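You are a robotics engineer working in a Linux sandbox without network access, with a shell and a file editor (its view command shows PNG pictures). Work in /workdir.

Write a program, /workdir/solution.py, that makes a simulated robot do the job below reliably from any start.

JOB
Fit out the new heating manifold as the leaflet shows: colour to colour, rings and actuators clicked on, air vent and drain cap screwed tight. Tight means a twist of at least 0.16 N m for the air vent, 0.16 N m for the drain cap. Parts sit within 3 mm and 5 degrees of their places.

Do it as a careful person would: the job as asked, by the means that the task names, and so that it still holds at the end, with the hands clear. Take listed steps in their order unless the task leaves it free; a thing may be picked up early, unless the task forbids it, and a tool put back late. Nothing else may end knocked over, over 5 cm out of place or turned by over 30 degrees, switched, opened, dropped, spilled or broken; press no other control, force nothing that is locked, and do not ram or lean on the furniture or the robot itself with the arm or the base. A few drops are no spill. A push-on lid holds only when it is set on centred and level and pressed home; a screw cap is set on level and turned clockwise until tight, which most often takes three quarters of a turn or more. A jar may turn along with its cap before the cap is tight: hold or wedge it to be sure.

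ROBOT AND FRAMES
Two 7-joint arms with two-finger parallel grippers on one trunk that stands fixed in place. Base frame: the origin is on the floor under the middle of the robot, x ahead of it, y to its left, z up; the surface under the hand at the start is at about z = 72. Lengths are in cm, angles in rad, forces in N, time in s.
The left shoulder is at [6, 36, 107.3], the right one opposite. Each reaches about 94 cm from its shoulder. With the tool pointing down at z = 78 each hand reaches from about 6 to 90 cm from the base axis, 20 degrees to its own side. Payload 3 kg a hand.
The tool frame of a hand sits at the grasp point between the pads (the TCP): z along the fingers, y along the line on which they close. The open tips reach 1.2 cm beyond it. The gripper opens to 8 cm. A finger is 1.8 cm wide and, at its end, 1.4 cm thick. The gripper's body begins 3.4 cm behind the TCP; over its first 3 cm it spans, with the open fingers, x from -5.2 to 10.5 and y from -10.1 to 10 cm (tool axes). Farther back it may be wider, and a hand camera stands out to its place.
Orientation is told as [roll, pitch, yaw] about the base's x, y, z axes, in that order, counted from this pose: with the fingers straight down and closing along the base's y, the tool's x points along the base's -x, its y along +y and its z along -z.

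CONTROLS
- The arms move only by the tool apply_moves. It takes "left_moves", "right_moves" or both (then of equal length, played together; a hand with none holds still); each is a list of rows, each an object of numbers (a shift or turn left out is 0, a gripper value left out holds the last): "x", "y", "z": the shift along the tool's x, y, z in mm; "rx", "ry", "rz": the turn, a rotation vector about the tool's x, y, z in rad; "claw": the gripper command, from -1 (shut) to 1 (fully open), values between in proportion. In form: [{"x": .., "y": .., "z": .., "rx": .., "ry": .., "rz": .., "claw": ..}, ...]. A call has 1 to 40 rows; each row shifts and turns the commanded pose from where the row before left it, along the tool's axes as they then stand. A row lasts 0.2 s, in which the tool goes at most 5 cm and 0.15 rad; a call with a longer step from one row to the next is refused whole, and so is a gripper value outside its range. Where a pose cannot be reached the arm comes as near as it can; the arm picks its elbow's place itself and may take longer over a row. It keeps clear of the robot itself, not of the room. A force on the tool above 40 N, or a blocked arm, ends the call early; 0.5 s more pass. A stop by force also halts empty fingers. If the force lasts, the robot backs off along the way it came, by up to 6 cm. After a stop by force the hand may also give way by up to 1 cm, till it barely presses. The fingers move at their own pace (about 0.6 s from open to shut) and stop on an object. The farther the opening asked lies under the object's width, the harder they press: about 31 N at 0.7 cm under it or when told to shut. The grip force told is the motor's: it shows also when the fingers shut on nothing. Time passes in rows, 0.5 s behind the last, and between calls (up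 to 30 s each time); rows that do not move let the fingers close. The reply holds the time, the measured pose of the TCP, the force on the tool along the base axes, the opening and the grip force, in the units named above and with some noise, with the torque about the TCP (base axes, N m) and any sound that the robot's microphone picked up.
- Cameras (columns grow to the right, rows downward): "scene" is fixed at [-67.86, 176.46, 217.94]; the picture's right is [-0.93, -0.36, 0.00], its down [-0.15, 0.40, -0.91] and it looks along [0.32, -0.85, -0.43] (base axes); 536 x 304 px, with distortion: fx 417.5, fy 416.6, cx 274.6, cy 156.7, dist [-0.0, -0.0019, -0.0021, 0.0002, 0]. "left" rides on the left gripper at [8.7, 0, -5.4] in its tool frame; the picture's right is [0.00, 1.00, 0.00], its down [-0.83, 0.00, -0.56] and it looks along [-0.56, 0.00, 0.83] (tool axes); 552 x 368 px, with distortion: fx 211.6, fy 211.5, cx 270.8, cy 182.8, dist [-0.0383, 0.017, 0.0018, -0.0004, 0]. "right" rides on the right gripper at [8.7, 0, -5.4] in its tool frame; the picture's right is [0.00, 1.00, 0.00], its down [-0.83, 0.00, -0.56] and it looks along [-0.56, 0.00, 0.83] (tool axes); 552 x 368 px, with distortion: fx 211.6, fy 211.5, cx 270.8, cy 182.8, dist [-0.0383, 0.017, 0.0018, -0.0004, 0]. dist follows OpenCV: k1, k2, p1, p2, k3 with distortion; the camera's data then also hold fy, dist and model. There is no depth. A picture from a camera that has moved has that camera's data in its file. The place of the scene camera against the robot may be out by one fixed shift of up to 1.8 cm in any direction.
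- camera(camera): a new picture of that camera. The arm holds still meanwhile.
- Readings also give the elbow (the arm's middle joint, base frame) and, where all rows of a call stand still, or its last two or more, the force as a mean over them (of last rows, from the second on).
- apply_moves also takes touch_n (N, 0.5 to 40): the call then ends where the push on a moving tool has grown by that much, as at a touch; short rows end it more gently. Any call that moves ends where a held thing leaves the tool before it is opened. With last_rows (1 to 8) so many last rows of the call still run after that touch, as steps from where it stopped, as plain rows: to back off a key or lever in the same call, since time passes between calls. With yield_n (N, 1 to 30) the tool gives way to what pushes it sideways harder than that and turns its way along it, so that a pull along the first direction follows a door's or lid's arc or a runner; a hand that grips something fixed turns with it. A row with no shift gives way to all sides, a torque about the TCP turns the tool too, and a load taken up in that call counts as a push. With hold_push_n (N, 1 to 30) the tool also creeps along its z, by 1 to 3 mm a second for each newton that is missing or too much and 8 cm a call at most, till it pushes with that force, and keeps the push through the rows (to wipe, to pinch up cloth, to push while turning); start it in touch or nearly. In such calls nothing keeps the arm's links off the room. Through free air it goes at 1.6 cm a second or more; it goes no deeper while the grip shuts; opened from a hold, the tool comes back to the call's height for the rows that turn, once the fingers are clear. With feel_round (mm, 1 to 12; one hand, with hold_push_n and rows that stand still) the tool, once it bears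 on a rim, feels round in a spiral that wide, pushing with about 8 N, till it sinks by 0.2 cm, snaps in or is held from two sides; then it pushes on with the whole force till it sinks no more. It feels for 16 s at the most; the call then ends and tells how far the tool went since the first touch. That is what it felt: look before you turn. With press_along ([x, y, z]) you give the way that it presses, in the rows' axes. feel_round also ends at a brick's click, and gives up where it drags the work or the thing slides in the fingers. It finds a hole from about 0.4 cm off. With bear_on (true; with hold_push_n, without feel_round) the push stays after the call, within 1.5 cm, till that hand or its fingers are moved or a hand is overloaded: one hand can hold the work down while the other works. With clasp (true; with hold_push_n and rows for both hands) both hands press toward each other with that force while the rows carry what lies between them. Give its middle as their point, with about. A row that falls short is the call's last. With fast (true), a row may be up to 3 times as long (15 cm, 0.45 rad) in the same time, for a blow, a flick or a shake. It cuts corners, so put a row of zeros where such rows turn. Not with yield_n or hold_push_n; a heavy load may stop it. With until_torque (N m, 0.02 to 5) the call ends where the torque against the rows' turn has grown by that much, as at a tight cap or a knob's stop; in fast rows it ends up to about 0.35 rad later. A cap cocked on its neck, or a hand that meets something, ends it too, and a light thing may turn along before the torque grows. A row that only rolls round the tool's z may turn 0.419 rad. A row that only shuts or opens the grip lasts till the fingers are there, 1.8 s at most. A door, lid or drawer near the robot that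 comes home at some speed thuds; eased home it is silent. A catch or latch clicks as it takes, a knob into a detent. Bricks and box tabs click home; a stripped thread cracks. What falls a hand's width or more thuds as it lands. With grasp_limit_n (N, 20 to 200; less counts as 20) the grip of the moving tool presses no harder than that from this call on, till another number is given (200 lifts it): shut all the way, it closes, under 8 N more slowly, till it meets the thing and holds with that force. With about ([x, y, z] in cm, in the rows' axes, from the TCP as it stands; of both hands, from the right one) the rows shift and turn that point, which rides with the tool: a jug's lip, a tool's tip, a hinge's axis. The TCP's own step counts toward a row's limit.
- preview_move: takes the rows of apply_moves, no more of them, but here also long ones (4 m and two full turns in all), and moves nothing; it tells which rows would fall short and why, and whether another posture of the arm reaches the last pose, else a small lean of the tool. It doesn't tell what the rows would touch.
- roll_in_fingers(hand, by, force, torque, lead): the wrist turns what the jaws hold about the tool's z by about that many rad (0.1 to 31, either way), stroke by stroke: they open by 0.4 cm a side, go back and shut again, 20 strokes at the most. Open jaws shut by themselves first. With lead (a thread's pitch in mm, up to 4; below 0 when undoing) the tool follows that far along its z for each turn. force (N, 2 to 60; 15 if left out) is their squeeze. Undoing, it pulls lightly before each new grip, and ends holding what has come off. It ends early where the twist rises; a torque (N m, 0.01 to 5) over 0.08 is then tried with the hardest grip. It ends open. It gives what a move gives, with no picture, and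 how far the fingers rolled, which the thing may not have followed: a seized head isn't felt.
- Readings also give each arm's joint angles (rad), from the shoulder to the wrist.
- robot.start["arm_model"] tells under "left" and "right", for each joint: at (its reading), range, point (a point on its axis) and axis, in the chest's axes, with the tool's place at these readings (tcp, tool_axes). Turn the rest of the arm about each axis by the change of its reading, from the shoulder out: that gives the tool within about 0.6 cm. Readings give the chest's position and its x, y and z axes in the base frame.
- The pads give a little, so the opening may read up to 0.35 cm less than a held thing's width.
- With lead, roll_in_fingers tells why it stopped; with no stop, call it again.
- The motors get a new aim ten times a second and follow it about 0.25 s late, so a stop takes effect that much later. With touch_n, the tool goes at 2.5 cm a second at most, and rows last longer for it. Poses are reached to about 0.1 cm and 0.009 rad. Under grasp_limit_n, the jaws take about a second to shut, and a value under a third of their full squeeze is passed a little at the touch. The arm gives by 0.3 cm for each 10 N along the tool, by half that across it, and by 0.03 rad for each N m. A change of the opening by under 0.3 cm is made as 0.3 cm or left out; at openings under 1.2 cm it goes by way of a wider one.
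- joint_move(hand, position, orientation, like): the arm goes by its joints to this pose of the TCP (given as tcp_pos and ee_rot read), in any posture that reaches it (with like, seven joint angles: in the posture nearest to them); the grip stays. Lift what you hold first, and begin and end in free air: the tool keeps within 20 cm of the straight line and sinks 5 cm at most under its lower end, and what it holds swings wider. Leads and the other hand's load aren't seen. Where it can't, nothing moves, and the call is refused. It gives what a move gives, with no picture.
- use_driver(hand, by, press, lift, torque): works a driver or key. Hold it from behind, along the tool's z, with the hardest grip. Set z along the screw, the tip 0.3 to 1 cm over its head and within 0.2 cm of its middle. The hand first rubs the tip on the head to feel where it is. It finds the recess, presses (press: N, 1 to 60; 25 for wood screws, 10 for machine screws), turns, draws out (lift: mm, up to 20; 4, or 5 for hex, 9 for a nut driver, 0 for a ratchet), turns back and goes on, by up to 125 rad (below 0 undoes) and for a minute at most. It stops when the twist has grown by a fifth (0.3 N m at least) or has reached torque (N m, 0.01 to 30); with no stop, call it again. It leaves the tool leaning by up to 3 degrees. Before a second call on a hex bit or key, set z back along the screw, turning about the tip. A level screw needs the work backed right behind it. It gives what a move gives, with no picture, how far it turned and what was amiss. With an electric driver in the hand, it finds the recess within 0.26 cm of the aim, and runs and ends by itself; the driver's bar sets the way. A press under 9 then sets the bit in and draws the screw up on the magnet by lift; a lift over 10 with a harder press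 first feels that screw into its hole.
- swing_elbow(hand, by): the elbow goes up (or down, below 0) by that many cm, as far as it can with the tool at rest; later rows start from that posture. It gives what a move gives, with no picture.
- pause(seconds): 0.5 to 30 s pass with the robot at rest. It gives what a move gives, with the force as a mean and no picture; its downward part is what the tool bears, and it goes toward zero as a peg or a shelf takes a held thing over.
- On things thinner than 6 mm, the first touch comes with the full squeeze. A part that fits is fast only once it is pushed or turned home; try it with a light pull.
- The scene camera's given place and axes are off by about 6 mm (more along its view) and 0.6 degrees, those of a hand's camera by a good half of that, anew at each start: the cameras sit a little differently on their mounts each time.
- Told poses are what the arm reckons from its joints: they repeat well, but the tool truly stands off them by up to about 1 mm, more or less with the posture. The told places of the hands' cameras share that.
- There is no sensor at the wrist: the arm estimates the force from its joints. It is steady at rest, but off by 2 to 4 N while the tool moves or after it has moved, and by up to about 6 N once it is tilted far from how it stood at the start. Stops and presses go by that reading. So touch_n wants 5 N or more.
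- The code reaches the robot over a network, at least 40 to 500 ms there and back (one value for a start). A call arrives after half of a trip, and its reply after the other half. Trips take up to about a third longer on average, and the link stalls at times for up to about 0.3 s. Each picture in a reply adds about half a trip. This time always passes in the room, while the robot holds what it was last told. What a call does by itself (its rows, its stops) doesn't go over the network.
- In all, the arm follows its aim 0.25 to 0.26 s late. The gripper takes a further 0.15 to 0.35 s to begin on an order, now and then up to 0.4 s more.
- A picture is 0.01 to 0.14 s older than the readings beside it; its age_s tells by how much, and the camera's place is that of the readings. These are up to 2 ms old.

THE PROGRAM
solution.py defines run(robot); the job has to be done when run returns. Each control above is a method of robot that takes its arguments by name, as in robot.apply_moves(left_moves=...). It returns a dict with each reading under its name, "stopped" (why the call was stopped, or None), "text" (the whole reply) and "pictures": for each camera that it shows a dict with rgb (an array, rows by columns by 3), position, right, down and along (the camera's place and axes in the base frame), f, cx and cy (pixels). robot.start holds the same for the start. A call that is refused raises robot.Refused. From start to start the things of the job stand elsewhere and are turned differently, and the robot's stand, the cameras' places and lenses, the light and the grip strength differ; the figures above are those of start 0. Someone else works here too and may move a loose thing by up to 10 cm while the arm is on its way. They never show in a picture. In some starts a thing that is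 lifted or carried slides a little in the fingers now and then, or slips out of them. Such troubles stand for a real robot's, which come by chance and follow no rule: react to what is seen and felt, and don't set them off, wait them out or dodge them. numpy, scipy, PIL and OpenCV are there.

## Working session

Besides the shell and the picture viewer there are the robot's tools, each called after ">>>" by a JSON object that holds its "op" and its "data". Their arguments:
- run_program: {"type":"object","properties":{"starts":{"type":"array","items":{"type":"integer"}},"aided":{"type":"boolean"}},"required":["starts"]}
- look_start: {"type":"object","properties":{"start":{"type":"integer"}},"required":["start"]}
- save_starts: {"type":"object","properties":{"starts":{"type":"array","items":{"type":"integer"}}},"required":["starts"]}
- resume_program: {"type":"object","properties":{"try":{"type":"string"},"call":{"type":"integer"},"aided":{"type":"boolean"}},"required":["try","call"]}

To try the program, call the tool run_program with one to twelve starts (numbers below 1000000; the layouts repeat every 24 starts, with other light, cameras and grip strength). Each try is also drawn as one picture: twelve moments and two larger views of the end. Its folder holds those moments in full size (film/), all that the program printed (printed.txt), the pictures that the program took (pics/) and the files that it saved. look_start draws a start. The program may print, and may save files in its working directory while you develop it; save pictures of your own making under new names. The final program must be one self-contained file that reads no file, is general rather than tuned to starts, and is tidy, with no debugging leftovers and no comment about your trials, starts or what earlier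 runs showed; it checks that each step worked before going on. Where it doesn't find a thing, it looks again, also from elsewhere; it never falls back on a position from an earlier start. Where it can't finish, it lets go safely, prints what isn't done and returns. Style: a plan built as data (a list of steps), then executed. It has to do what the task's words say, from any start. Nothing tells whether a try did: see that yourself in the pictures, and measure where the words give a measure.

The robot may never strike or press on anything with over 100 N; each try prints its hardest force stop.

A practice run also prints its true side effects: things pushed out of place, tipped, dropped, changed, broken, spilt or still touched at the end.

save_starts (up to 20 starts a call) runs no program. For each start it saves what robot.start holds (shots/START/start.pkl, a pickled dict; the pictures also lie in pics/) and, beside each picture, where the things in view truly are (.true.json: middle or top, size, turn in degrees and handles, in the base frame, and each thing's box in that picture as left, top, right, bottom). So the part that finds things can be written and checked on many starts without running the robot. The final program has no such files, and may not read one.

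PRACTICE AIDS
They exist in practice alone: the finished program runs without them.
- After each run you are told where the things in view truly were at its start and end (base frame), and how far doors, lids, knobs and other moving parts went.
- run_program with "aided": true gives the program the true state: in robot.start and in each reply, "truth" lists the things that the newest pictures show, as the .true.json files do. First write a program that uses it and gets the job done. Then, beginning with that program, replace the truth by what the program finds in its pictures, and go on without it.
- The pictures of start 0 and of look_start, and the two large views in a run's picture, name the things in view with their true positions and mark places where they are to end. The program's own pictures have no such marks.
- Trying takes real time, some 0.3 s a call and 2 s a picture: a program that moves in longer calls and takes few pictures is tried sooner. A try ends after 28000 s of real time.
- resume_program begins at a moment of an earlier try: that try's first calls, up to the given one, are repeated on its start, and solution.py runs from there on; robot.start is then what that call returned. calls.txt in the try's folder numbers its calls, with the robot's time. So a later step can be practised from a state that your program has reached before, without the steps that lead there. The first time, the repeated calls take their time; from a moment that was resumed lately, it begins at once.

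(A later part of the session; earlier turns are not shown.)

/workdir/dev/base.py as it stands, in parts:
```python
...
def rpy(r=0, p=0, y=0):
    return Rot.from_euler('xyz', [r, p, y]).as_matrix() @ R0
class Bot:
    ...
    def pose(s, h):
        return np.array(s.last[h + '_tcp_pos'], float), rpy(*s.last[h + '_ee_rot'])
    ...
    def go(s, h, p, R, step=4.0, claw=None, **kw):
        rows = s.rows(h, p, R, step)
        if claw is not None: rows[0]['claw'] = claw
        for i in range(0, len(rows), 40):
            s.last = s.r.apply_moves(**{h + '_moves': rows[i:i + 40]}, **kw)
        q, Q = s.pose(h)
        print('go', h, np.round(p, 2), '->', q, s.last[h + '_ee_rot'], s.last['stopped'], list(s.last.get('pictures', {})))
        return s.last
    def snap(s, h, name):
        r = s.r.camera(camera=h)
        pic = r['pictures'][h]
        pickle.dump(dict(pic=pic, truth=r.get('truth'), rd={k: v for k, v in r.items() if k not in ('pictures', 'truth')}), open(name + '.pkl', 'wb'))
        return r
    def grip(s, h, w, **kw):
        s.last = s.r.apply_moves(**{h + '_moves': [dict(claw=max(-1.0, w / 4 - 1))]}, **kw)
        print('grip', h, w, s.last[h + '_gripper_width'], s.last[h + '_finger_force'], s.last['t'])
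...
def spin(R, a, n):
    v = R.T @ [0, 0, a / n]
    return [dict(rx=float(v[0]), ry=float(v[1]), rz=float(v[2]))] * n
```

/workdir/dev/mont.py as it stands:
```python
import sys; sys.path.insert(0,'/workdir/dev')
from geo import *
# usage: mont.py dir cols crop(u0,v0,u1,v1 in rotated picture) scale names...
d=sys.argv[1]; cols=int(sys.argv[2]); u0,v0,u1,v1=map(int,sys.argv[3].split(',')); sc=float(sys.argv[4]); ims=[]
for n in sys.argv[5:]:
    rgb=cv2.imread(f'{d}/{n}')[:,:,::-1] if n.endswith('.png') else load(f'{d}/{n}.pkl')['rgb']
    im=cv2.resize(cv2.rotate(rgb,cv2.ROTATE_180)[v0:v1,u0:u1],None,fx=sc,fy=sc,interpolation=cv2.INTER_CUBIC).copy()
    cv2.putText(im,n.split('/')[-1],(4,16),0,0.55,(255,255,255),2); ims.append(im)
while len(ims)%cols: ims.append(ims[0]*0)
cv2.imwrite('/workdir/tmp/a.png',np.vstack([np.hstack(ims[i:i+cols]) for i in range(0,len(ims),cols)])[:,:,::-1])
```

>>> {"op": "resume_program", "data": {"try": "008_start2", "call": 36}}

```text
start 2: the program ran to its end; ended at 130 s after 63 calls; force stops 0; side effects: hm vent is still touched; picture: runs/009_start2/film.png
truly, at the start (base frame, cm): valve insert middle [81.1, 26.4, 74.4], turned -136.0 degrees; flow meter middle [87.1, -27.3, 75.7], turned 176.0 degrees; valve insert middle [74.3, 28.9, 74.4], turned -178.0 degrees; flow meter middle [71.4, -18.0, 75.7], turned -90.0 degrees; valve insert middle [87.5, 36.9, 74.4], turned -172.0 degrees; flow meter middle [78.2, -18.0, 75.7], turned -90.0 degrees; valve insert middle [91.9, 35.5, 73.5], turned 86.0 degrees; flow meter middle [83.0, -23.7, 75.7], turned 171.0 degrees; blue thermometer middle [63.6, 13.0, 74.3], turned 141.0 degrees; red thermometer middle [81.0, 43.8, 74.3], turned 147.0 degrees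; red actuator middle [78.2, -31.6, 75.5], turned -90.0 degrees; locking ring middle [67.0, 36.0, 73.7], turned -179.0 degrees; yellow actuator middle [62.0, -11.6, 74.8], turned 56.0 degrees; locking ring middle [82.4, 35.9, 73.7], turned -95.0 degrees; green actuator middle [85.0, -34.7, 74.8], turned -178.0 degrees; locking ring middle [65.5, 31.2, 73.7], turned 128.0 degrees
truly, at the end (base frame, cm): valve insert middle [81.1, 26.4, 74.4], turned -136.0 degrees; flow meter middle [87.1, -27.3, 75.7], turned 176.0 degrees; valve insert middle [74.3, 28.9, 74.4], turned -178.0 degrees; flow meter middle [71.4, -18.0, 75.7], turned -90.0 degrees; valve insert middle [87.5, 36.9, 74.4], turned -171.0 degrees; flow meter middle [78.2, -18.0, 75.7], turned -90.0 degrees; valve insert middle [91.9, 35.5, 73.5], turned 86.0 degrees; flow meter middle [83.0, -23.7, 75.7], turned 171.0 degrees; blue thermometer middle [63.6, 13.0, 74.3], turned 141.0 degrees; red thermometer middle [81.0, 43.8, 74.3], turned 147.0 degrees; red actuator middle [78.2, -31.6, 75.5], turned -90.0 degrees; locking ring middle [67.0, 36.0, 73.7], turned -179.0 degrees; yellow actuator middle [62.4, -11.8, 74.8], turned -28.0 degrees; locking ring middle [82.4, 35.9, 73.7], turned -95.0 degrees; green actuator middle [85.0, -34.4, 74.8], turned 93.0 degrees; locking ring middle [65.5, 31.2, 73.7], turned 128.0 degrees
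25, -0.11, -0.01] w 2.99  
turn 95.8 [82.81, -9.01, 82.53] [-0.002, -0.255, 0.302] F [-1.7, 5.3, 0.9] T [0.04, -0.12, -0.15] w 2.99  
turn 96.9 [82.81, -9.02, 82.53] [0.0, -0.255, 0.201] F [-1.2, 2.1, -0.4] T [-0.16, -0.18, -0.17] w 2.99  
turn 98.1 [82.81, -9.02, 82.53] [0.0, -0.255, 0.106] F [-0.9, 1.2, -0.6] T [0.0, -0.09, -0.08] w 2.99  
turn 99.3 [82.81, -9.02, 82.53] [-0.002, -0.257, 0.004] F [-0.6, 0.2, 0.7] T [0.19, -0.06, -0.2] w 2.99  
turn 100.4 [82.81, -9.03, 82.52] [-0.002, -0.257, -0.1] F [-1.9, 0.4, 0.4] T [0.01, -0.12, -0.06] w 2.99  
turn 101.6 [82.81, -9.03, 82.52] [-0.002, -0.256, -0.195] F [-0.7, -0.3, -0.4] T [-0.04, 0.1, -0.18] w 2.99  
grip4.5 102.8 [82.82, -9.03, 82.53] [-0.002, -0.256, -0.195] F [-0.1, 0.0, -0.4] T [-0.05, 0.09, -0.16] w 4.49  
fine 2 [ 0.03 -0.02 -0.03] [ 0.005 -0.002  0.002]
grip0 109.0 [82.81, -9.01, 82.46] [0.002, -0.255, 1.004] F [-1.2, -0.4, -0.5] T [0.11, -0.14, -0.03] w 2.95  
turn 110.2 [82.81, -9.01, 82.46] [0.002, -0.255, 0.904] F [-1.1, 0.5, 0.1] T [0.13, -0.13, -0.12] w 2.95  
turn 111.4 [82.81, -9.01, 82.46] [0.002, -0.255, 0.799] F [-0.7, 0.0, -0.3] T [-0.02, -0.23, -0.2] w 2.95  
turn 112.5 [82.81, -9.01, 82.46] [0.002, -0.255, 0.705] F [0.7, -0.8, -0.5] T [-0.12, -0.06, -0.08] w 2.95  
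turn 113.7 [82.81, -9.02, 82.45] [0.002, -0.255, 0.6] F [-0.3, 0.4, 0.2] T [-0.04, -0.15, -0.19] w 2.95  
turn 115.6 [82.81, -9.02, 82.45] [0.002, -0.255, 0.504] F [-0.9, 0.4, 0.9] T [-0.04, -0.22, -0.27] w 2.95  
turn 116.8 [82.82, -9.02, 82.45] [0.002, -0.255, 0.4] F [-1.6, 0.2, 0.6] T [-0.08, -0.22, -0.09] w 2.95  
turn 117.9 [82.82, -9.02, 82.45] [0.002, -0.255, 0.305] F [-1.5, -2.2, -0.6] T [0.04, -0.12, -0.21] w 2.95  
turn 119.1 [82.82, -9.02, 82.44] [0.002, -0.255, 0.201] F [-0.6, -2.2, 0.1] T [-0.14, -0.11, -0.2] w 2.95  
turn 120.3 [82.82, -9.02, 82.44] [0.002, -0.254, 0.105] F [-1.9, -3.2, 0.8] T [0.0, -0.16, -0.18] w 2.95  
turn 121.4 [82.82, -9.02, 82.44] [0.002, -0.255, 0.003] F [-1.6, -3.4, 0.8] T [0.0, -0.19, -0.01] w 2.95  
turn 122.6 [82.82, -9.01, 82.4] [0.002, -0.255, -0.098] F [-0.5, -2.3, 0.4] T [-0.19, 0.02, -0.04] w 2.94  
turn 123.8 [82.82, -9.01, 82.4] [0.002, -0.255, -0.197] F [-2.9, -2.2, 0.0] T [-0.03, -0.19, -0.24] w 2.94  
grip4.5 125.7 [82.8, -8.97, 82.45] [0.002, -0.255, -0.197] F [-0.9, 1.2, 0.9] T [-0.2, -0.13, -0.22] w 4.54  
fine 0 [ 0.01 -0.01  0.03] [-0.002 -0.002 -0.001]
grip0 129.8 [82.8, -9.02, 82.4] [-0.002, -0.249, 0.998] F [-1.3, 0.4, -0.3] T [-0.02, -0.09, -0.16] w 3.0
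```

```bash
cd /workdir; d=$(ls -d runs/* | tail -1); echo $d; cut -c1-200 $d/printed.txt | head -62
```

```text
runs/009_start2
turn 47.9 [82.76, -8.99, 82.55] [0.004, -0.255, 0.538] F [-0.7, 0.4, 0.0] T [0.01, -0.05, -0.09] w 2.95  
turn 49.1 [82.76, -8.99, 82.55] [0.003, -0.255, 0.433] F [-1.0, -0.6, -0.3] T [0.06, -0.19, -0.26] w 2.95  
turn 50.2 [82.76, -8.99, 82.55] [0.005, -0.255, 0.339] F [-0.4, -0.4, 0.4] T [0.0, 0.0, -0.07] w 2.95  
turn 51.4 [82.76, -8.98, 82.54] [0.005, -0.255, 0.234] F [-0.4, 0.3, 0.2] T [0.06, -0.04, -0.15] w 2.95  
turn 52.6 [82.76, -8.98, 82.54] [0.005, -0.255, 0.138] F [-0.6, 0.2, 0.1] T [0.11, -0.11, -0.24] w 2.95  
turn 53.7 [82.76, -8.98, 82.54] [0.004, -0.255, 0.035] F [-0.9, 0.7, 0.3] T [-0.12, -0.04, -0.05] w 2.95  
turn 55.0 [82.76, -8.98, 82.54] [0.003, -0.255, -0.066] F [-2.1, 0.0, 1.0] T [0.07, -0.13, -0.23] w 2.95  
turn 56.1 [82.76, -8.97, 82.53] [0.003, -0.255, -0.168] F [-0.3, -0.5, 0.2] T [0.08, -0.1, -0.14] w 2.95  
turn 57.3 [82.76, -8.97, 82.53] [0.005, -0.255, -0.264] F [-0.4, 1.4, 0.5] T [-0.1, 0.05, -0.16] w 2.95  
grip4.5 58.5 [82.76, -8.97, 82.54] [0.005, -0.255, -0.264] F [-0.1, 1.4, 0.6] T [-0.1, 0.05, -0.13] w 4.45  
fine 2 [0.07 0.   0.01] [ 0.005  0.008 -0.001]
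grip0 63.9 [82.82, -8.96, 82.55] [0.012, -0.25, 0.997] F [-4.5, 0.9, -0.6] T [0.13, -0.18, -0.13] w 3.02  
turn 65.1 [82.82, -8.96, 82.55] [0.012, -0.251, 0.897] F [-1.8, 4.0, -0.5] T [-0.13, -0.03, -0.14] w 3.02  
turn 66.3 [82.83, -8.96, 82.54] [0.012, -0.25, 0.794] F [-5.1, 2.0, 0.2] T [-0.04, -0.02, -0.08] w 3.02  
turn 67.6 [82.83, -8.97, 82.54] [0.012, -0.251, 0.693] F [-1.2, 3.4, -1.0] T [-0.07, -0.19, -0.15] w 3.02  
turn 68.9 [82.83, -8.97, 82.54] [0.012, -0.251, 0.595] F [-0.2, 4.9, 0.4] T [-0.27, -0.09, -0.11] w 3.02  
turn 70.1 [82.83, -8.98, 82.54] [0.012, -0.251, 0.492] F [0.1, 4.0, 0.3] T [0.02, 0.01, -0.23] w 3.02  
turn 71.2 [82.83, -8.98, 82.53] [0.012, -0.251, 0.391] F [-0.3, 4.1, 0.3] T [0.05, -0.06, -0.27] w 3.02  
turn 72.4 [82.83, -8.99, 82.53] [0.012, -0.251, 0.297] F [-0.8, 3.2, 0.3] T [-0.07, 0.0, -0.25] w 3.02  
turn 73.5 [82.83, -9.0, 82.53] [0.012, -0.251, 0.188] F [-2.0, 3.4, -0.7] T [0.07, -0.12, -0.19] w 3.02  
turn 75.5 [82.83, -9.0, 82.53] [0.012, -0.249, 0.096] F [-1.0, 0.7, -0.1] T [-0.07, -0.01, -0.17] w 3.02  
turn 77.4 [82.84, -9.0, 82.52] [0.012, -0.25, -0.003] F [-2.8, 1.1, 1.4] T [-0.19, -0.23, -0.13] w 3.02  
turn 78.5 [82.84, -9.0, 82.52] [0.012, -0.253, -0.108] F [-1.1, 0.6, -3.8] T [-0.11, -0.03, -0.19] w 3.02  
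turn 79.7 [82.84, -9.01, 82.52] [0.012, -0.253, -0.206] F [-1.8, 0.7, -3.3] T [-0.06, 0.06, -0.22] w 3.02  
grip4.5 81.6 [82.85, -9.0, 82.55] [0.012, -0.253, -0.206] F [-0.7, 1.3, 1.5] T [-0.01, -0.08, -0.19] w 4.51  
fine 2 [ 0.03 -0.07  0.11] [ 0.003 -0.006  0.004]
grip0 87.3 [82.8, -8.98, 82.55] [0.0, -0.256, 1.004] F [-2.3, 2.0, 0.1] T [0.03, -0.02, -0.13] w 2.99  
turn 88.5 [82.8, -8.99, 82.55] [0.0, -0.257, 0.906] F [-1.3, 3.1, 0.1] T [0.04, -0.13, -0.14] w 2.99  
turn 89.7 [82.8, -8.99, 82.55] [0.0, -0.256, 0.801] F [0.8, 4.1, 0.7] T [-0.02, -0.04, -0.01] w 2.99  
turn 90.9 [82.8, -9.0, 82.55] [0.0, -0.257, 0.7] F [-1.2, 2.8, -0.7] T [-0.02, -0.08, -0.07] w 2.99  
turn 92.0 [82.8, -9.0, 82.54] [-0.002, -0.255, 0.6] F [-1.0, 3.6, 0.7] T [0.31, -0.04, -0.03] w 2.99  
turn 93.2 [82.8, -9.0, 82.54] [-0.002, -0.255, 0.504] F [-1.2, 3.5, -0.4] T [0.18, -0.24, -0.13] w 2.99  
turn 94.4 [82.81, -9.01, 82.54] [-0.002, -0.255, 0.399] F [-1.6, 3.6, -0.2] T [0.25, -0.11, -0.01] w 2.99  
turn 95.8 [82.81, -9.01, 82.53] [-0.002, -0.255, 0.302] F [-1.7, 5.3, 0.9] T [0.04, -0.12, -0.15] w 2.99  
turn 96.9 [82.81, -9.02, 82.53] [0.0, -0.255, 0.201] F [-1.2, 2.1, -0.4] T [-0.16, -0.18, -0.17] w 2.99  
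turn 98.1 [82.81, -9.02, 82.53] [0.0, -0.255, 0.106] F [-0.9, 1.2, -0.6] T [0.0, -0.09, -0.08] w 2.99  
turn 99.3 [82.81, -9.02, 82.53] [-0.002, -0.257, 0.004] F [-0.6, 0.2, 0.7] T [0.19, -0.06, -0.2] w 2.99  
turn 100.4 [82.81, -9.03, 82.52] [-0.002, -0.257, -0.1] F [-1.9, 0.4, 0.4] T [0.01, -0.12, -0.06] w 2.99  
turn 101.6 [82.81, -9.03, 82.52] [-0.002, -0.256, -0.195] F [-0.7, -0.3, -0.4] T [-0.04, 0.1, -0.18] w 2.99  
grip4.5 102.8 [82.82, -9.03, 82.53] [-0.002, -0.256, -0.195] F [-0.1, 0.0, -0.4] T [-0.05, 0.09, -0.16] w 4.49  
fine 2 [ 0.03 -0.02 -0.03] [ 0.005 -0.002  0.002]
grip0 109.0 [82.81, -9.01, 82.46] [0.002, -0.255, 1.004] F [-1.2, -0.4, -0.5] T [0.11, -0.14, -0.03] w 2.95  
turn 110.2 [82.81, -9.01, 82.46] [0.002, -0.255, 0.904] F [-1.1, 0.5, 0.1] T [0.13, -0.13, -0.12] w 2.95  
turn 111.4 [82.81, -9.01, 82.46] [0.002, -0.255, 0.799] F [-0.7, 0.0, -0.3] T [-0.02, -0.23, -0.2] w 2.95  
turn 112.5 [82.81, -9.01, 82.46] [0.002, -0.255, 0.705] F [0.7, -0.8, -0.5] T [-0.12, -0.06, -0.08] w 2.95  
turn 113.7 [82.81, -9.02, 82.45] [0.002, -0.255, 0.6] F [-0.3, 0.4, 0.2] T [-0.04, -0.15, -0.19] w 2.95  
turn 115.6 [82.81, -9.02, 82.45] [0.002, -0.255, 0.504] F [-0.9, 0.4, 0.9] T [-0.04, -0.22, -0.27] w 2.95  
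turn 116.8 [82.82, -9.02, 82.45] [0.002, -0.255, 0.4] F [-1.6, 0.2, 0.6] T [-0.08, -0.22, -0.09] w 2.95  
turn 117.9 [82.82, -9.02, 82.45] [0.002, -0.255, 0.305] F [-1.5, -2.2, -0.6] T [0.04, -0.12, -0.21] w 2.95  
turn 119.1 [82.82, -9.02, 82.44] [0.002, -0.255, 0.201] F [-0.6, -2.2, 0.1] T [-0.14, -0.11, -0.2] w 2.95  
turn 120.3 [82.82, -9.02, 82.44] [0.002, -0.254, 0.105] F [-1.9, -3.2, 0.8] T [0.0, -0.16, -0.18] w 2.95  
turn 121.4 [82.82, -9.02, 82.44] [0.002, -0.255, 0.003] F [-1.6, -3.4, 0.8] T [0.0, -0.19, -0.01] w 2.95  
turn 122.6 [82.82, -9.01, 82.4] [0.002, -0.255, -0.098] F [-0.5, -2.3, 0.4] T [-0.19, 0.02, -0.04] w 2.94  
turn 123.8 [82.82, -9.01, 82.4] [0.002, -0.255, -0.197] F [-2.9, -2.2, 0.0] T [-0.03, -0.19, -0.24] w 2.94  
grip4.5 125.7 [82.8, -8.97, 82.45] [0.002, -0.255, -0.197] F [-0.9, 1.2, 0.9] T [-0.2, -0.13, -0.22] w 4.54  
fine 0 [ 0.01 -0.01  0.03] [-0.002 -0.002 -0.001]
grip0 129.8 [82.8, -9.02, 82.4] [-0.002, -0.249, 0.998] F [-1.3, 0.4, -0.3] T [-0.02, -0.09, -0.16] w 3.0  
```

```bash
cd /workdir; tail -1 runs/009_start2/calls.txt; cat dev/base.py > solution.py; cat >> solution.py <<'EOF'
def run(robot):
    b = Bot(robot); h='right'
    S=np.array([82.8,-9.0,0]); R=rpy(0,-0.25,1.0)
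    for k in range(12):
        for j in range(4):
            b.do(h,spin(b.pose(h)[1],-0.33,3),'turn')
            if b.last['stopped']: break
        z=b.pose(h)[0][2]
        if k%3==2: b.snap(h,'v%d'%k)
        b.r.apply_moves(right_moves=[dict(claw=0.1)])
        b.go(h,S+[0,0,z],R)
        b.grip(h,0)
EOF
```

```text
99 129.8 s apply_moves
```

>>> {"op": "resume_program", "data": {"try": "009_start2", "call": 99}}

```text
start 2: the program ran to its end; ended at 257 s after 88 calls; force stops 0; side effects: hm vent is still touched; picture: runs/010_start2/film.png
truly, at the start (base frame, cm): valve insert middle [81.1, 26.4, 74.4], turned -136.0 degrees; flow meter middle [87.1, -27.3, 75.7], turned 176.0 degrees; valve insert middle [74.3, 28.9, 74.4], turned -178.0 degrees; flow meter middle [71.4, -18.0, 75.7], turned -90.0 degrees; valve insert middle [87.5, 36.9, 74.4], turned -172.0 degrees; flow meter middle [78.2, -18.0, 75.7], turned -90.0 degrees; valve insert middle [91.9, 35.5, 73.5], turned 86.0 degrees; flow meter middle [83.0, -23.7, 75.7], turned 171.0 degrees; blue thermometer middle [63.6, 13.0, 74.3], turned 141.0 degrees; red thermometer middle [81.0, 43.8, 74.3], turned 147.0 degrees; red actuator middle [78.2, -31.6, 75.5], turned -90.0 degrees; locking ring middle [67.0, 36.0, 73.7], turned -179.0 degrees; yellow actuator middle [62.0, -11.6, 74.8], turned 56.0 degrees; locking ring middle [82.4, 35.9, 73.7], turned -95.0 degrees; green actuator middle [85.0, -34.7, 74.8], turned -178.0 degrees; locking ring middle [65.5, 31.2, 73.7], turned 128.0 degrees
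truly, at the end (base frame, cm): valve insert middle [81.1, 26.4, 74.4], turned -136.0 degrees; valve insert middle [74.3, 28.9, 74.4], turned -178.0 degrees; valve insert middle [87.5, 36.9, 74.4], turned -172.0 degrees; valve insert middle [91.9, 35.5, 73.5], turned 86.0 degrees; blue thermometer middle [63.6, 13.0, 74.3], turned 141.0 degrees; red thermometer middle [81.0, 43.8, 74.3], turned 146.0 degrees; red actuator middle [78.2, -31.6, 75.5], turned -90.0 degrees; locking ring middle [67.0, 36.0, 73.7], turned -180.0 degrees; locking ring middle [82.4, 35.9, 73.7], turned -96.0 degrees; locking ring middle [65.5, 31.2, 73.7], turned 128.0 degrees; blue actuator middle [71.4, -31.6, 75.5], turned -90.0 degrees; locking ring middle [85.7, 30.9, 73.7], turned 92.0 degrees; air vent middle [82.8, -9.0, 80.5], turned -52.0 degrees; new manifold middle [78.8, 5.3, 75.9], turned -90.0 degrees; manifold parts board middle [74.8, 5.0, 73.2], turned -90.0 degrees; manifold leaflet middle [99.9, 5.0, 85.3], turned -90.0 degrees
 [-0.8, 0.1, 0.3] T [-0.06, -0.07, -0.25] w 2.95  
turn 207.9 [82.81, -9.01, 82.31] [-0.003, -0.25, 0.011] F [-1.0, -2.6, -1.9] T [0.08, -0.28, -0.28] w 2.95  
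turn 209.1 [82.81, -9.02, 82.3] [-0.003, -0.25, -0.316] F [-0.8, -2.4, -2.3] T [-0.12, -0.22, -0.14] w 2.95  
grip0 215.3 [82.81, -8.98, 82.39] [0.003, -0.253, 1.0] F [-1.9, 1.0, -0.6] T [0.13, -0.32, -0.11] w 3.02  
turn 216.5 [82.82, -8.99, 82.38] [0.003, -0.253, 0.67] F [-0.2, -0.7, 0.0] T [0.05, -0.09, -0.1] w 3.02  
turn 217.7 [82.82, -9.0, 82.37] [0.004, -0.253, 0.34] F [-1.2, -1.3, 0.7] T [0.22, -0.16, 0.23] w 3.02  
turn 218.9 [82.72, -8.99, 82.37] [0.0, -0.252, 0.017] F [-5.0, -2.4, 1.6] T [-0.02, -0.16, 0.29] w 2.99  
turn 220.1 [82.83, -9.01, 82.42] [0.0, -0.25, -0.305] F [-0.8, -1.1, 0.9] T [-0.03, -0.2, 0.41] w 3.0  
grip0 225.6 [82.77, -8.97, 82.44] [-0.003, -0.253, 0.979] F [-1.5, 1.0, -0.6] T [0.07, 0.02, -0.19] w 2.96  
turn 226.8 [82.87, -8.95, 82.43] [0.0, -0.257, 0.672] F [0.9, 1.4, -0.7] T [0.11, -0.21, 0.45] w 3.02  
turn 227.9 [82.83, -8.99, 82.45] [-0.002, -0.255, 0.349] F [0.0, 0.3, 1.6] T [0.0, -0.16, 0.66] w 2.96  
turn 229.1 [82.89, -8.99, 82.44] [-0.005, -0.253, 0.007] F [2.2, 0.5, 1.1] T [0.13, -0.15, 0.43] w 2.99  
turn 230.2 [82.93, -9.04, 82.44] [-0.005, -0.258, -0.323] F [2.7, -1.0, 2.3] T [0.01, -0.19, 0.5] w 3.02  
grip0 236.0 [82.75, -8.99, 82.38] [0.004, -0.251, 0.986] F [0.0, 0.2, -0.1] T [-0.02, -0.44, -0.22] w 2.96  
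turn 237.2 [82.73, -9.01, 82.38] [0.0, -0.248, 0.672] F [0.2, -1.7, -0.3] T [0.19, -0.24, 0.4] w 3.02  
turn 238.4 [82.67, -9.04, 82.41] [0.0, -0.248, 0.349] F [-2.8, -3.3, 2.0] T [0.09, -0.24, 0.53] w 2.96  
turn 239.5 [82.7, -9.01, 82.42] [-0.002, -0.244, 0.005] F [0.8, -1.6, 1.0] T [-0.12, -0.02, 0.29] w 2.99  
turn 240.7 [82.74, -9.01, 82.42] [0.0, -0.248, -0.312] F [-0.3, -2.4, 3.0] T [-0.03, -0.28, 0.57] w 3.0  
grip0 246.3 [82.79, -8.94, 82.38] [0.003, -0.253, 0.977] F [-3.0, -0.6, -0.6] T [0.13, -0.36, -0.16] w 2.96  
turn 247.4 [82.77, -8.99, 82.39] [0.0, -0.255, 0.665] F [-1.6, -1.2, 1.1] T [-0.04, -0.17, 0.36] w 3.02  
turn 248.6 [82.73, -9.02, 82.43] [0.003, -0.251, 0.34] F [-3.0, -3.0, 0.3] T [0.07, -0.14, 0.64] w 2.96  
turn 249.8 [82.78, -9.0, 82.44] [0.0, -0.251, 0.0] F [-3.1, -0.7, 0.4] T [-0.25, -0.1, 0.2] w 2.99  
turn 250.9 [82.84, -9.02, 82.46] [0.0, -0.253, -0.326] F [-3.4, -2.5, 2.6] T [-0.12, -0.12, 0.42] w 3.02  
grip0 257.0 [82.8, -8.93, 82.41] [-0.002, -0.251, 0.986] F [-2.9, -0.6, -0.4] T [0.17, -0.23, -0.09] w 2.96
```

```bash
cd /workdir; d=$(ls -d runs/* | tail -1); echo $d; awk '{print}' $d/printed.txt | sed -e 's/\[82\.[0-9]*, -[89]\.[0-9]*, /[/' | cut -c1-170 | head -44;  python3 dev/mont.py $d 4 176,50,376,250 1.9 v2 v5 v8 v11
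```

```text
runs/010_start2
turn 131.0 [82.37] [-0.002, -0.25, 0.668] F [-1.3, -0.3, -0.5] T [0.07, -0.15, -0.18] w 3.0  
turn 132.2 [82.36] [-0.004, -0.25, 0.337] F [-0.1, -0.7, 0.3] T [-0.02, -0.01, -0.13] w 3.0  
turn 133.3 [82.35] [-0.003, -0.25, 0.014] F [-0.7, -0.3, 1.0] T [-0.09, -0.05, -0.12] w 3.0  
turn 134.6 [82.35] [-0.004, -0.25, -0.319] F [-1.5, 0.7, 0.6] T [-0.05, -0.15, -0.24] w 3.0  
grip0 140.5 [82.35] [0.004, -0.246, 0.995] F [-2.0, 0.4, 0.1] T [-0.12, -0.17, -0.13] w 2.96  
turn 141.7 [82.34] [0.003, -0.248, 0.67] F [-1.2, -1.3, 1.1] T [0.02, -0.08, -0.15] w 2.96  
turn 142.8 [82.33] [0.004, -0.247, 0.335] F [-0.5, -0.5, 0.4] T [-0.11, 0.02, -0.3] w 2.96  
turn 144.0 [82.34] [0.002, -0.248, 0.005] F [-1.1, -0.5, 1.1] T [0.03, -0.07, -0.12] w 2.96  
turn 145.2 [82.33] [0.003, -0.248, -0.321] F [-1.9, 0.6, 1.8] T [-0.25, -0.07, -0.18] w 2.96  
grip0 150.7 [82.35] [0.002, -0.251, 1.0] F [-3.9, 1.8, -0.9] T [0.01, -0.31, -0.18] w 3.0  
turn 151.9 [82.34] [0.002, -0.251, 0.67] F [-2.0, -0.6, 0.5] T [0.15, -0.27, -0.18] w 3.0  
turn 153.0 [82.33] [0.002, -0.253, 0.339] F [0.3, 0.6, 0.0] T [-0.19, -0.1, -0.08] w 3.0  
turn 154.9 [82.32] [0.002, -0.251, 0.008] F [-0.1, -2.2, -1.3] T [0.1, -0.07, -0.1] w 3.0  
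turn 156.1 [82.31] [0.002, -0.252, -0.321] F [-2.3, -2.0, -2.0] T [-0.15, -0.2, -0.14] w 3.0  
grip0 161.7 [82.41] [-0.002, -0.253, 1.0] F [-2.5, 1.0, -1.5] T [0.06, -0.26, -0.02] w 2.96  
turn 162.8 [82.4] [-0.002, -0.253, 0.67] F [-1.0, -0.4, 0.2] T [0.12, -0.17, -0.13] w 2.96  
turn 164.0 [82.39] [-0.002, -0.254, 0.335] F [-1.9, -0.7, 0.6] T [0.04, -0.3, -0.2] w 2.96  
turn 165.2 [82.38] [-0.002, -0.253, 0.01] F [-1.3, 0.2, 1.3] T [-0.11, -0.08, -0.27] w 2.96  
turn 166.3 [82.37] [-0.002, -0.251, -0.323] F [-2.8, -0.4, 1.6] T [-0.03, -0.14, -0.25] w 2.96  
grip0 171.7 [82.38] [-0.002, -0.252, 1.002] F [-1.6, -0.7, -0.2] T [0.1, -0.2, -0.11] w 3.02  
turn 172.9 [82.37] [-0.002, -0.251, 0.672] F [-0.5, -0.2, 0.3] T [-0.19, 0.04, -0.1] w 3.02  
turn 174.0 [82.36] [-0.002, -0.251, 0.344] F [0.1, -0.5, 0.3] T [0.05, -0.1, -0.21] w 3.02  
turn 175.2 [82.35] [-0.002, -0.251, 0.008] F [-2.1, -1.4, 1.2] T [0.09, -0.01, -0.16] w 3.02  
turn 176.3 [82.35] [-0.002, -0.251, -0.319] F [-1.7, -0.6, 0.3] T [-0.16, -0.24, -0.06] w 3.02  
grip0 181.7 [82.42] [-0.003, -0.246, 1.002] F [-1.8, -0.7, 0.7] T [0.11, -0.15, -0.21] w 2.95  
turn 182.9 [82.41] [-0.003, -0.246, 0.672] F [-0.4, -0.2, -1.0] T [0.03, -0.18, -0.16] w 2.95  
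turn 184.1 [82.4] [-0.003, -0.246, 0.338] F [-0.6, -0.4, 0.7] T [0.04, -0.16, -0.16] w 2.95  
turn 185.2 [82.39] [-0.003, -0.246, 0.007] F [-0.8, -0.9, 0.3] T [0.05, -0.06, -0.08] w 2.95  
turn 186.4 [82.38] [-0.004, -0.246, -0.318] F [-1.5, -0.7, 0.4] T [0.17, -0.08, -0.2] w 2.95  
grip0 192.0 [82.35] [0.005, -0.25, 0.997] F [-1.5, -0.1, -0.4] T [0.0, -0.09, -0.14] w 3.03  
turn 193.2 [82.33] [0.005, -0.25, 0.667] F [-0.3, -0.2, 0.5] T [-0.16, -0.08, -0.11] w 3.03  
turn 195.1 [82.32] [0.004, -0.25, 0.339] F [-0.5, -1.8, -2.6] T [0.1, -0.22, -0.14] w 3.03  
turn 196.3 [82.31] [0.004, -0.251, 0.007] F [3.7, -1.9, -2.9] T [0.02, 0.0, -0.22] w 3.03  
turn 197.4 [82.3] [0.004, -0.25, -0.325] F [-1.4, -2.6, -1.6] T [-0.04, -0.13, -0.1] w 3.03  
grip0 203.5 [82.34] [-0.003, -0.249, 1.003] F [-0.7, 0.9, 0.2] T [-0.21, -0.02, -0.14] w 2.95  
turn 204.8 [82.33] [-0.004, -0.251, 0.675] F [-1.3, -0.5, 0.0] T [-0.01, -0.15, -0.19] w 2.95  
turn 206.0 [82.32] [-0.003, -0.25, 0.342] F [-0.8, 0.1, 0.3] T [-0.06, -0.07, -0.25] w 2.95  
turn 207.9 [82.31] [-0.003, -0.25, 0.011] F [-1.0, -2.6, -1.9] T [0.08, -0.28, -0.28] w 2.95  
turn 209.1 [82.3] [-0.003, -0.25, -0.316] F [-0.8, -2.4, -2.3] T [-0.12, -0.22, -0.14] w 2.95  
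grip0 215.3 [82.39] [0.003, -0.253, 1.0] F [-1.9, 1.0, -0.6] T [0.13, -0.32, -0.11] w 3.02  
turn 216.5 [82.38] [0.003, -0.253, 0.67] F [-0.2, -0.7, 0.0] T [0.05, -0.09, -0.1] w 3.02  
turn 217.7 [82.37] [0.004, -0.253, 0.34] F [-1.2, -1.3, 0.7] T [0.22, -0.16, 0.23] w 3.02  
turn 218.9 [82.37] [0.0, -0.252, 0.017] F [-5.0, -2.4, 1.6] T [-0.02, -0.16, 0.29] w 2.99  
turn 220.1 [82.42] [0.0, -0.25, -0.305] F [-0.8, -1.1, 0.9] T [-0.03, -0.2, 0.41] w 3.0  
```

View /workdir/tmp/a.png

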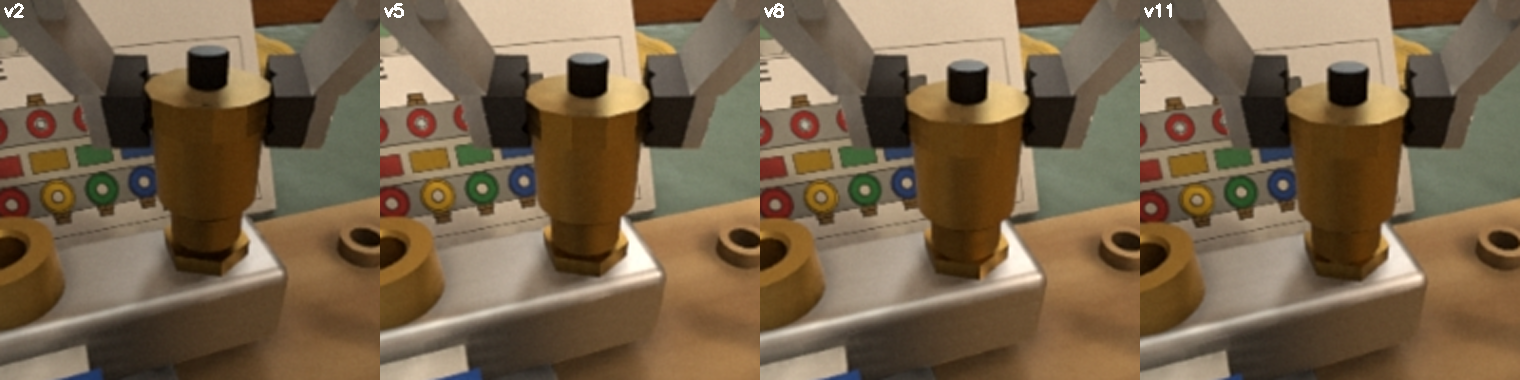

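```bash
cd /workdir; df -h . | tail -1; python3 -c "import cv2,scipy,numpy; print(cv2.__version__,scipy.__version__,numpy.__version__)"; cat dev/base.py > solution.py; cat >> solution.py <<'EOF'
def run(robot):
    b = Bot(robot); out=[]
    for h,sg in (('right',-1),('left',1)):
        if h=='right': b.go('left',[45,45,105],rpy(0,0,0))
        else: b.go('right',[45,-45,105],rpy(0,0,0))
        for x,y,z,yaw,pit in [(66,6,92,0,0),(72,14,90,-0.9,-0.25),(72,8,90,0.9,0.2),(64,30,92,0,0),(80,28,92,0,0.15),(72,40,92,-1.3,0.1),(74,42,92,0.7,0)]:
            b.go(h,[x,sg*y,z],rpy(0,pit,sg*yaw))
            r=robot.camera(camera=h)
            out.append(dict(hand=h,pic=r['pictures'][h],truth=r.get('truth'),rd={k:v for k,v in b.last.items() if k not in ('pictures','truth','text')}))
    for o in out: o['pic']['rgb']=cv2.imencode('.png',o['pic']['rgb'])[1]
    pickle.dump(out,open('survey.pkl','wb'))
EOF
```

```text
/dev/vda        252G  1.6G   80G   2% /
4.12.0 1.16.1 2.3.5
```

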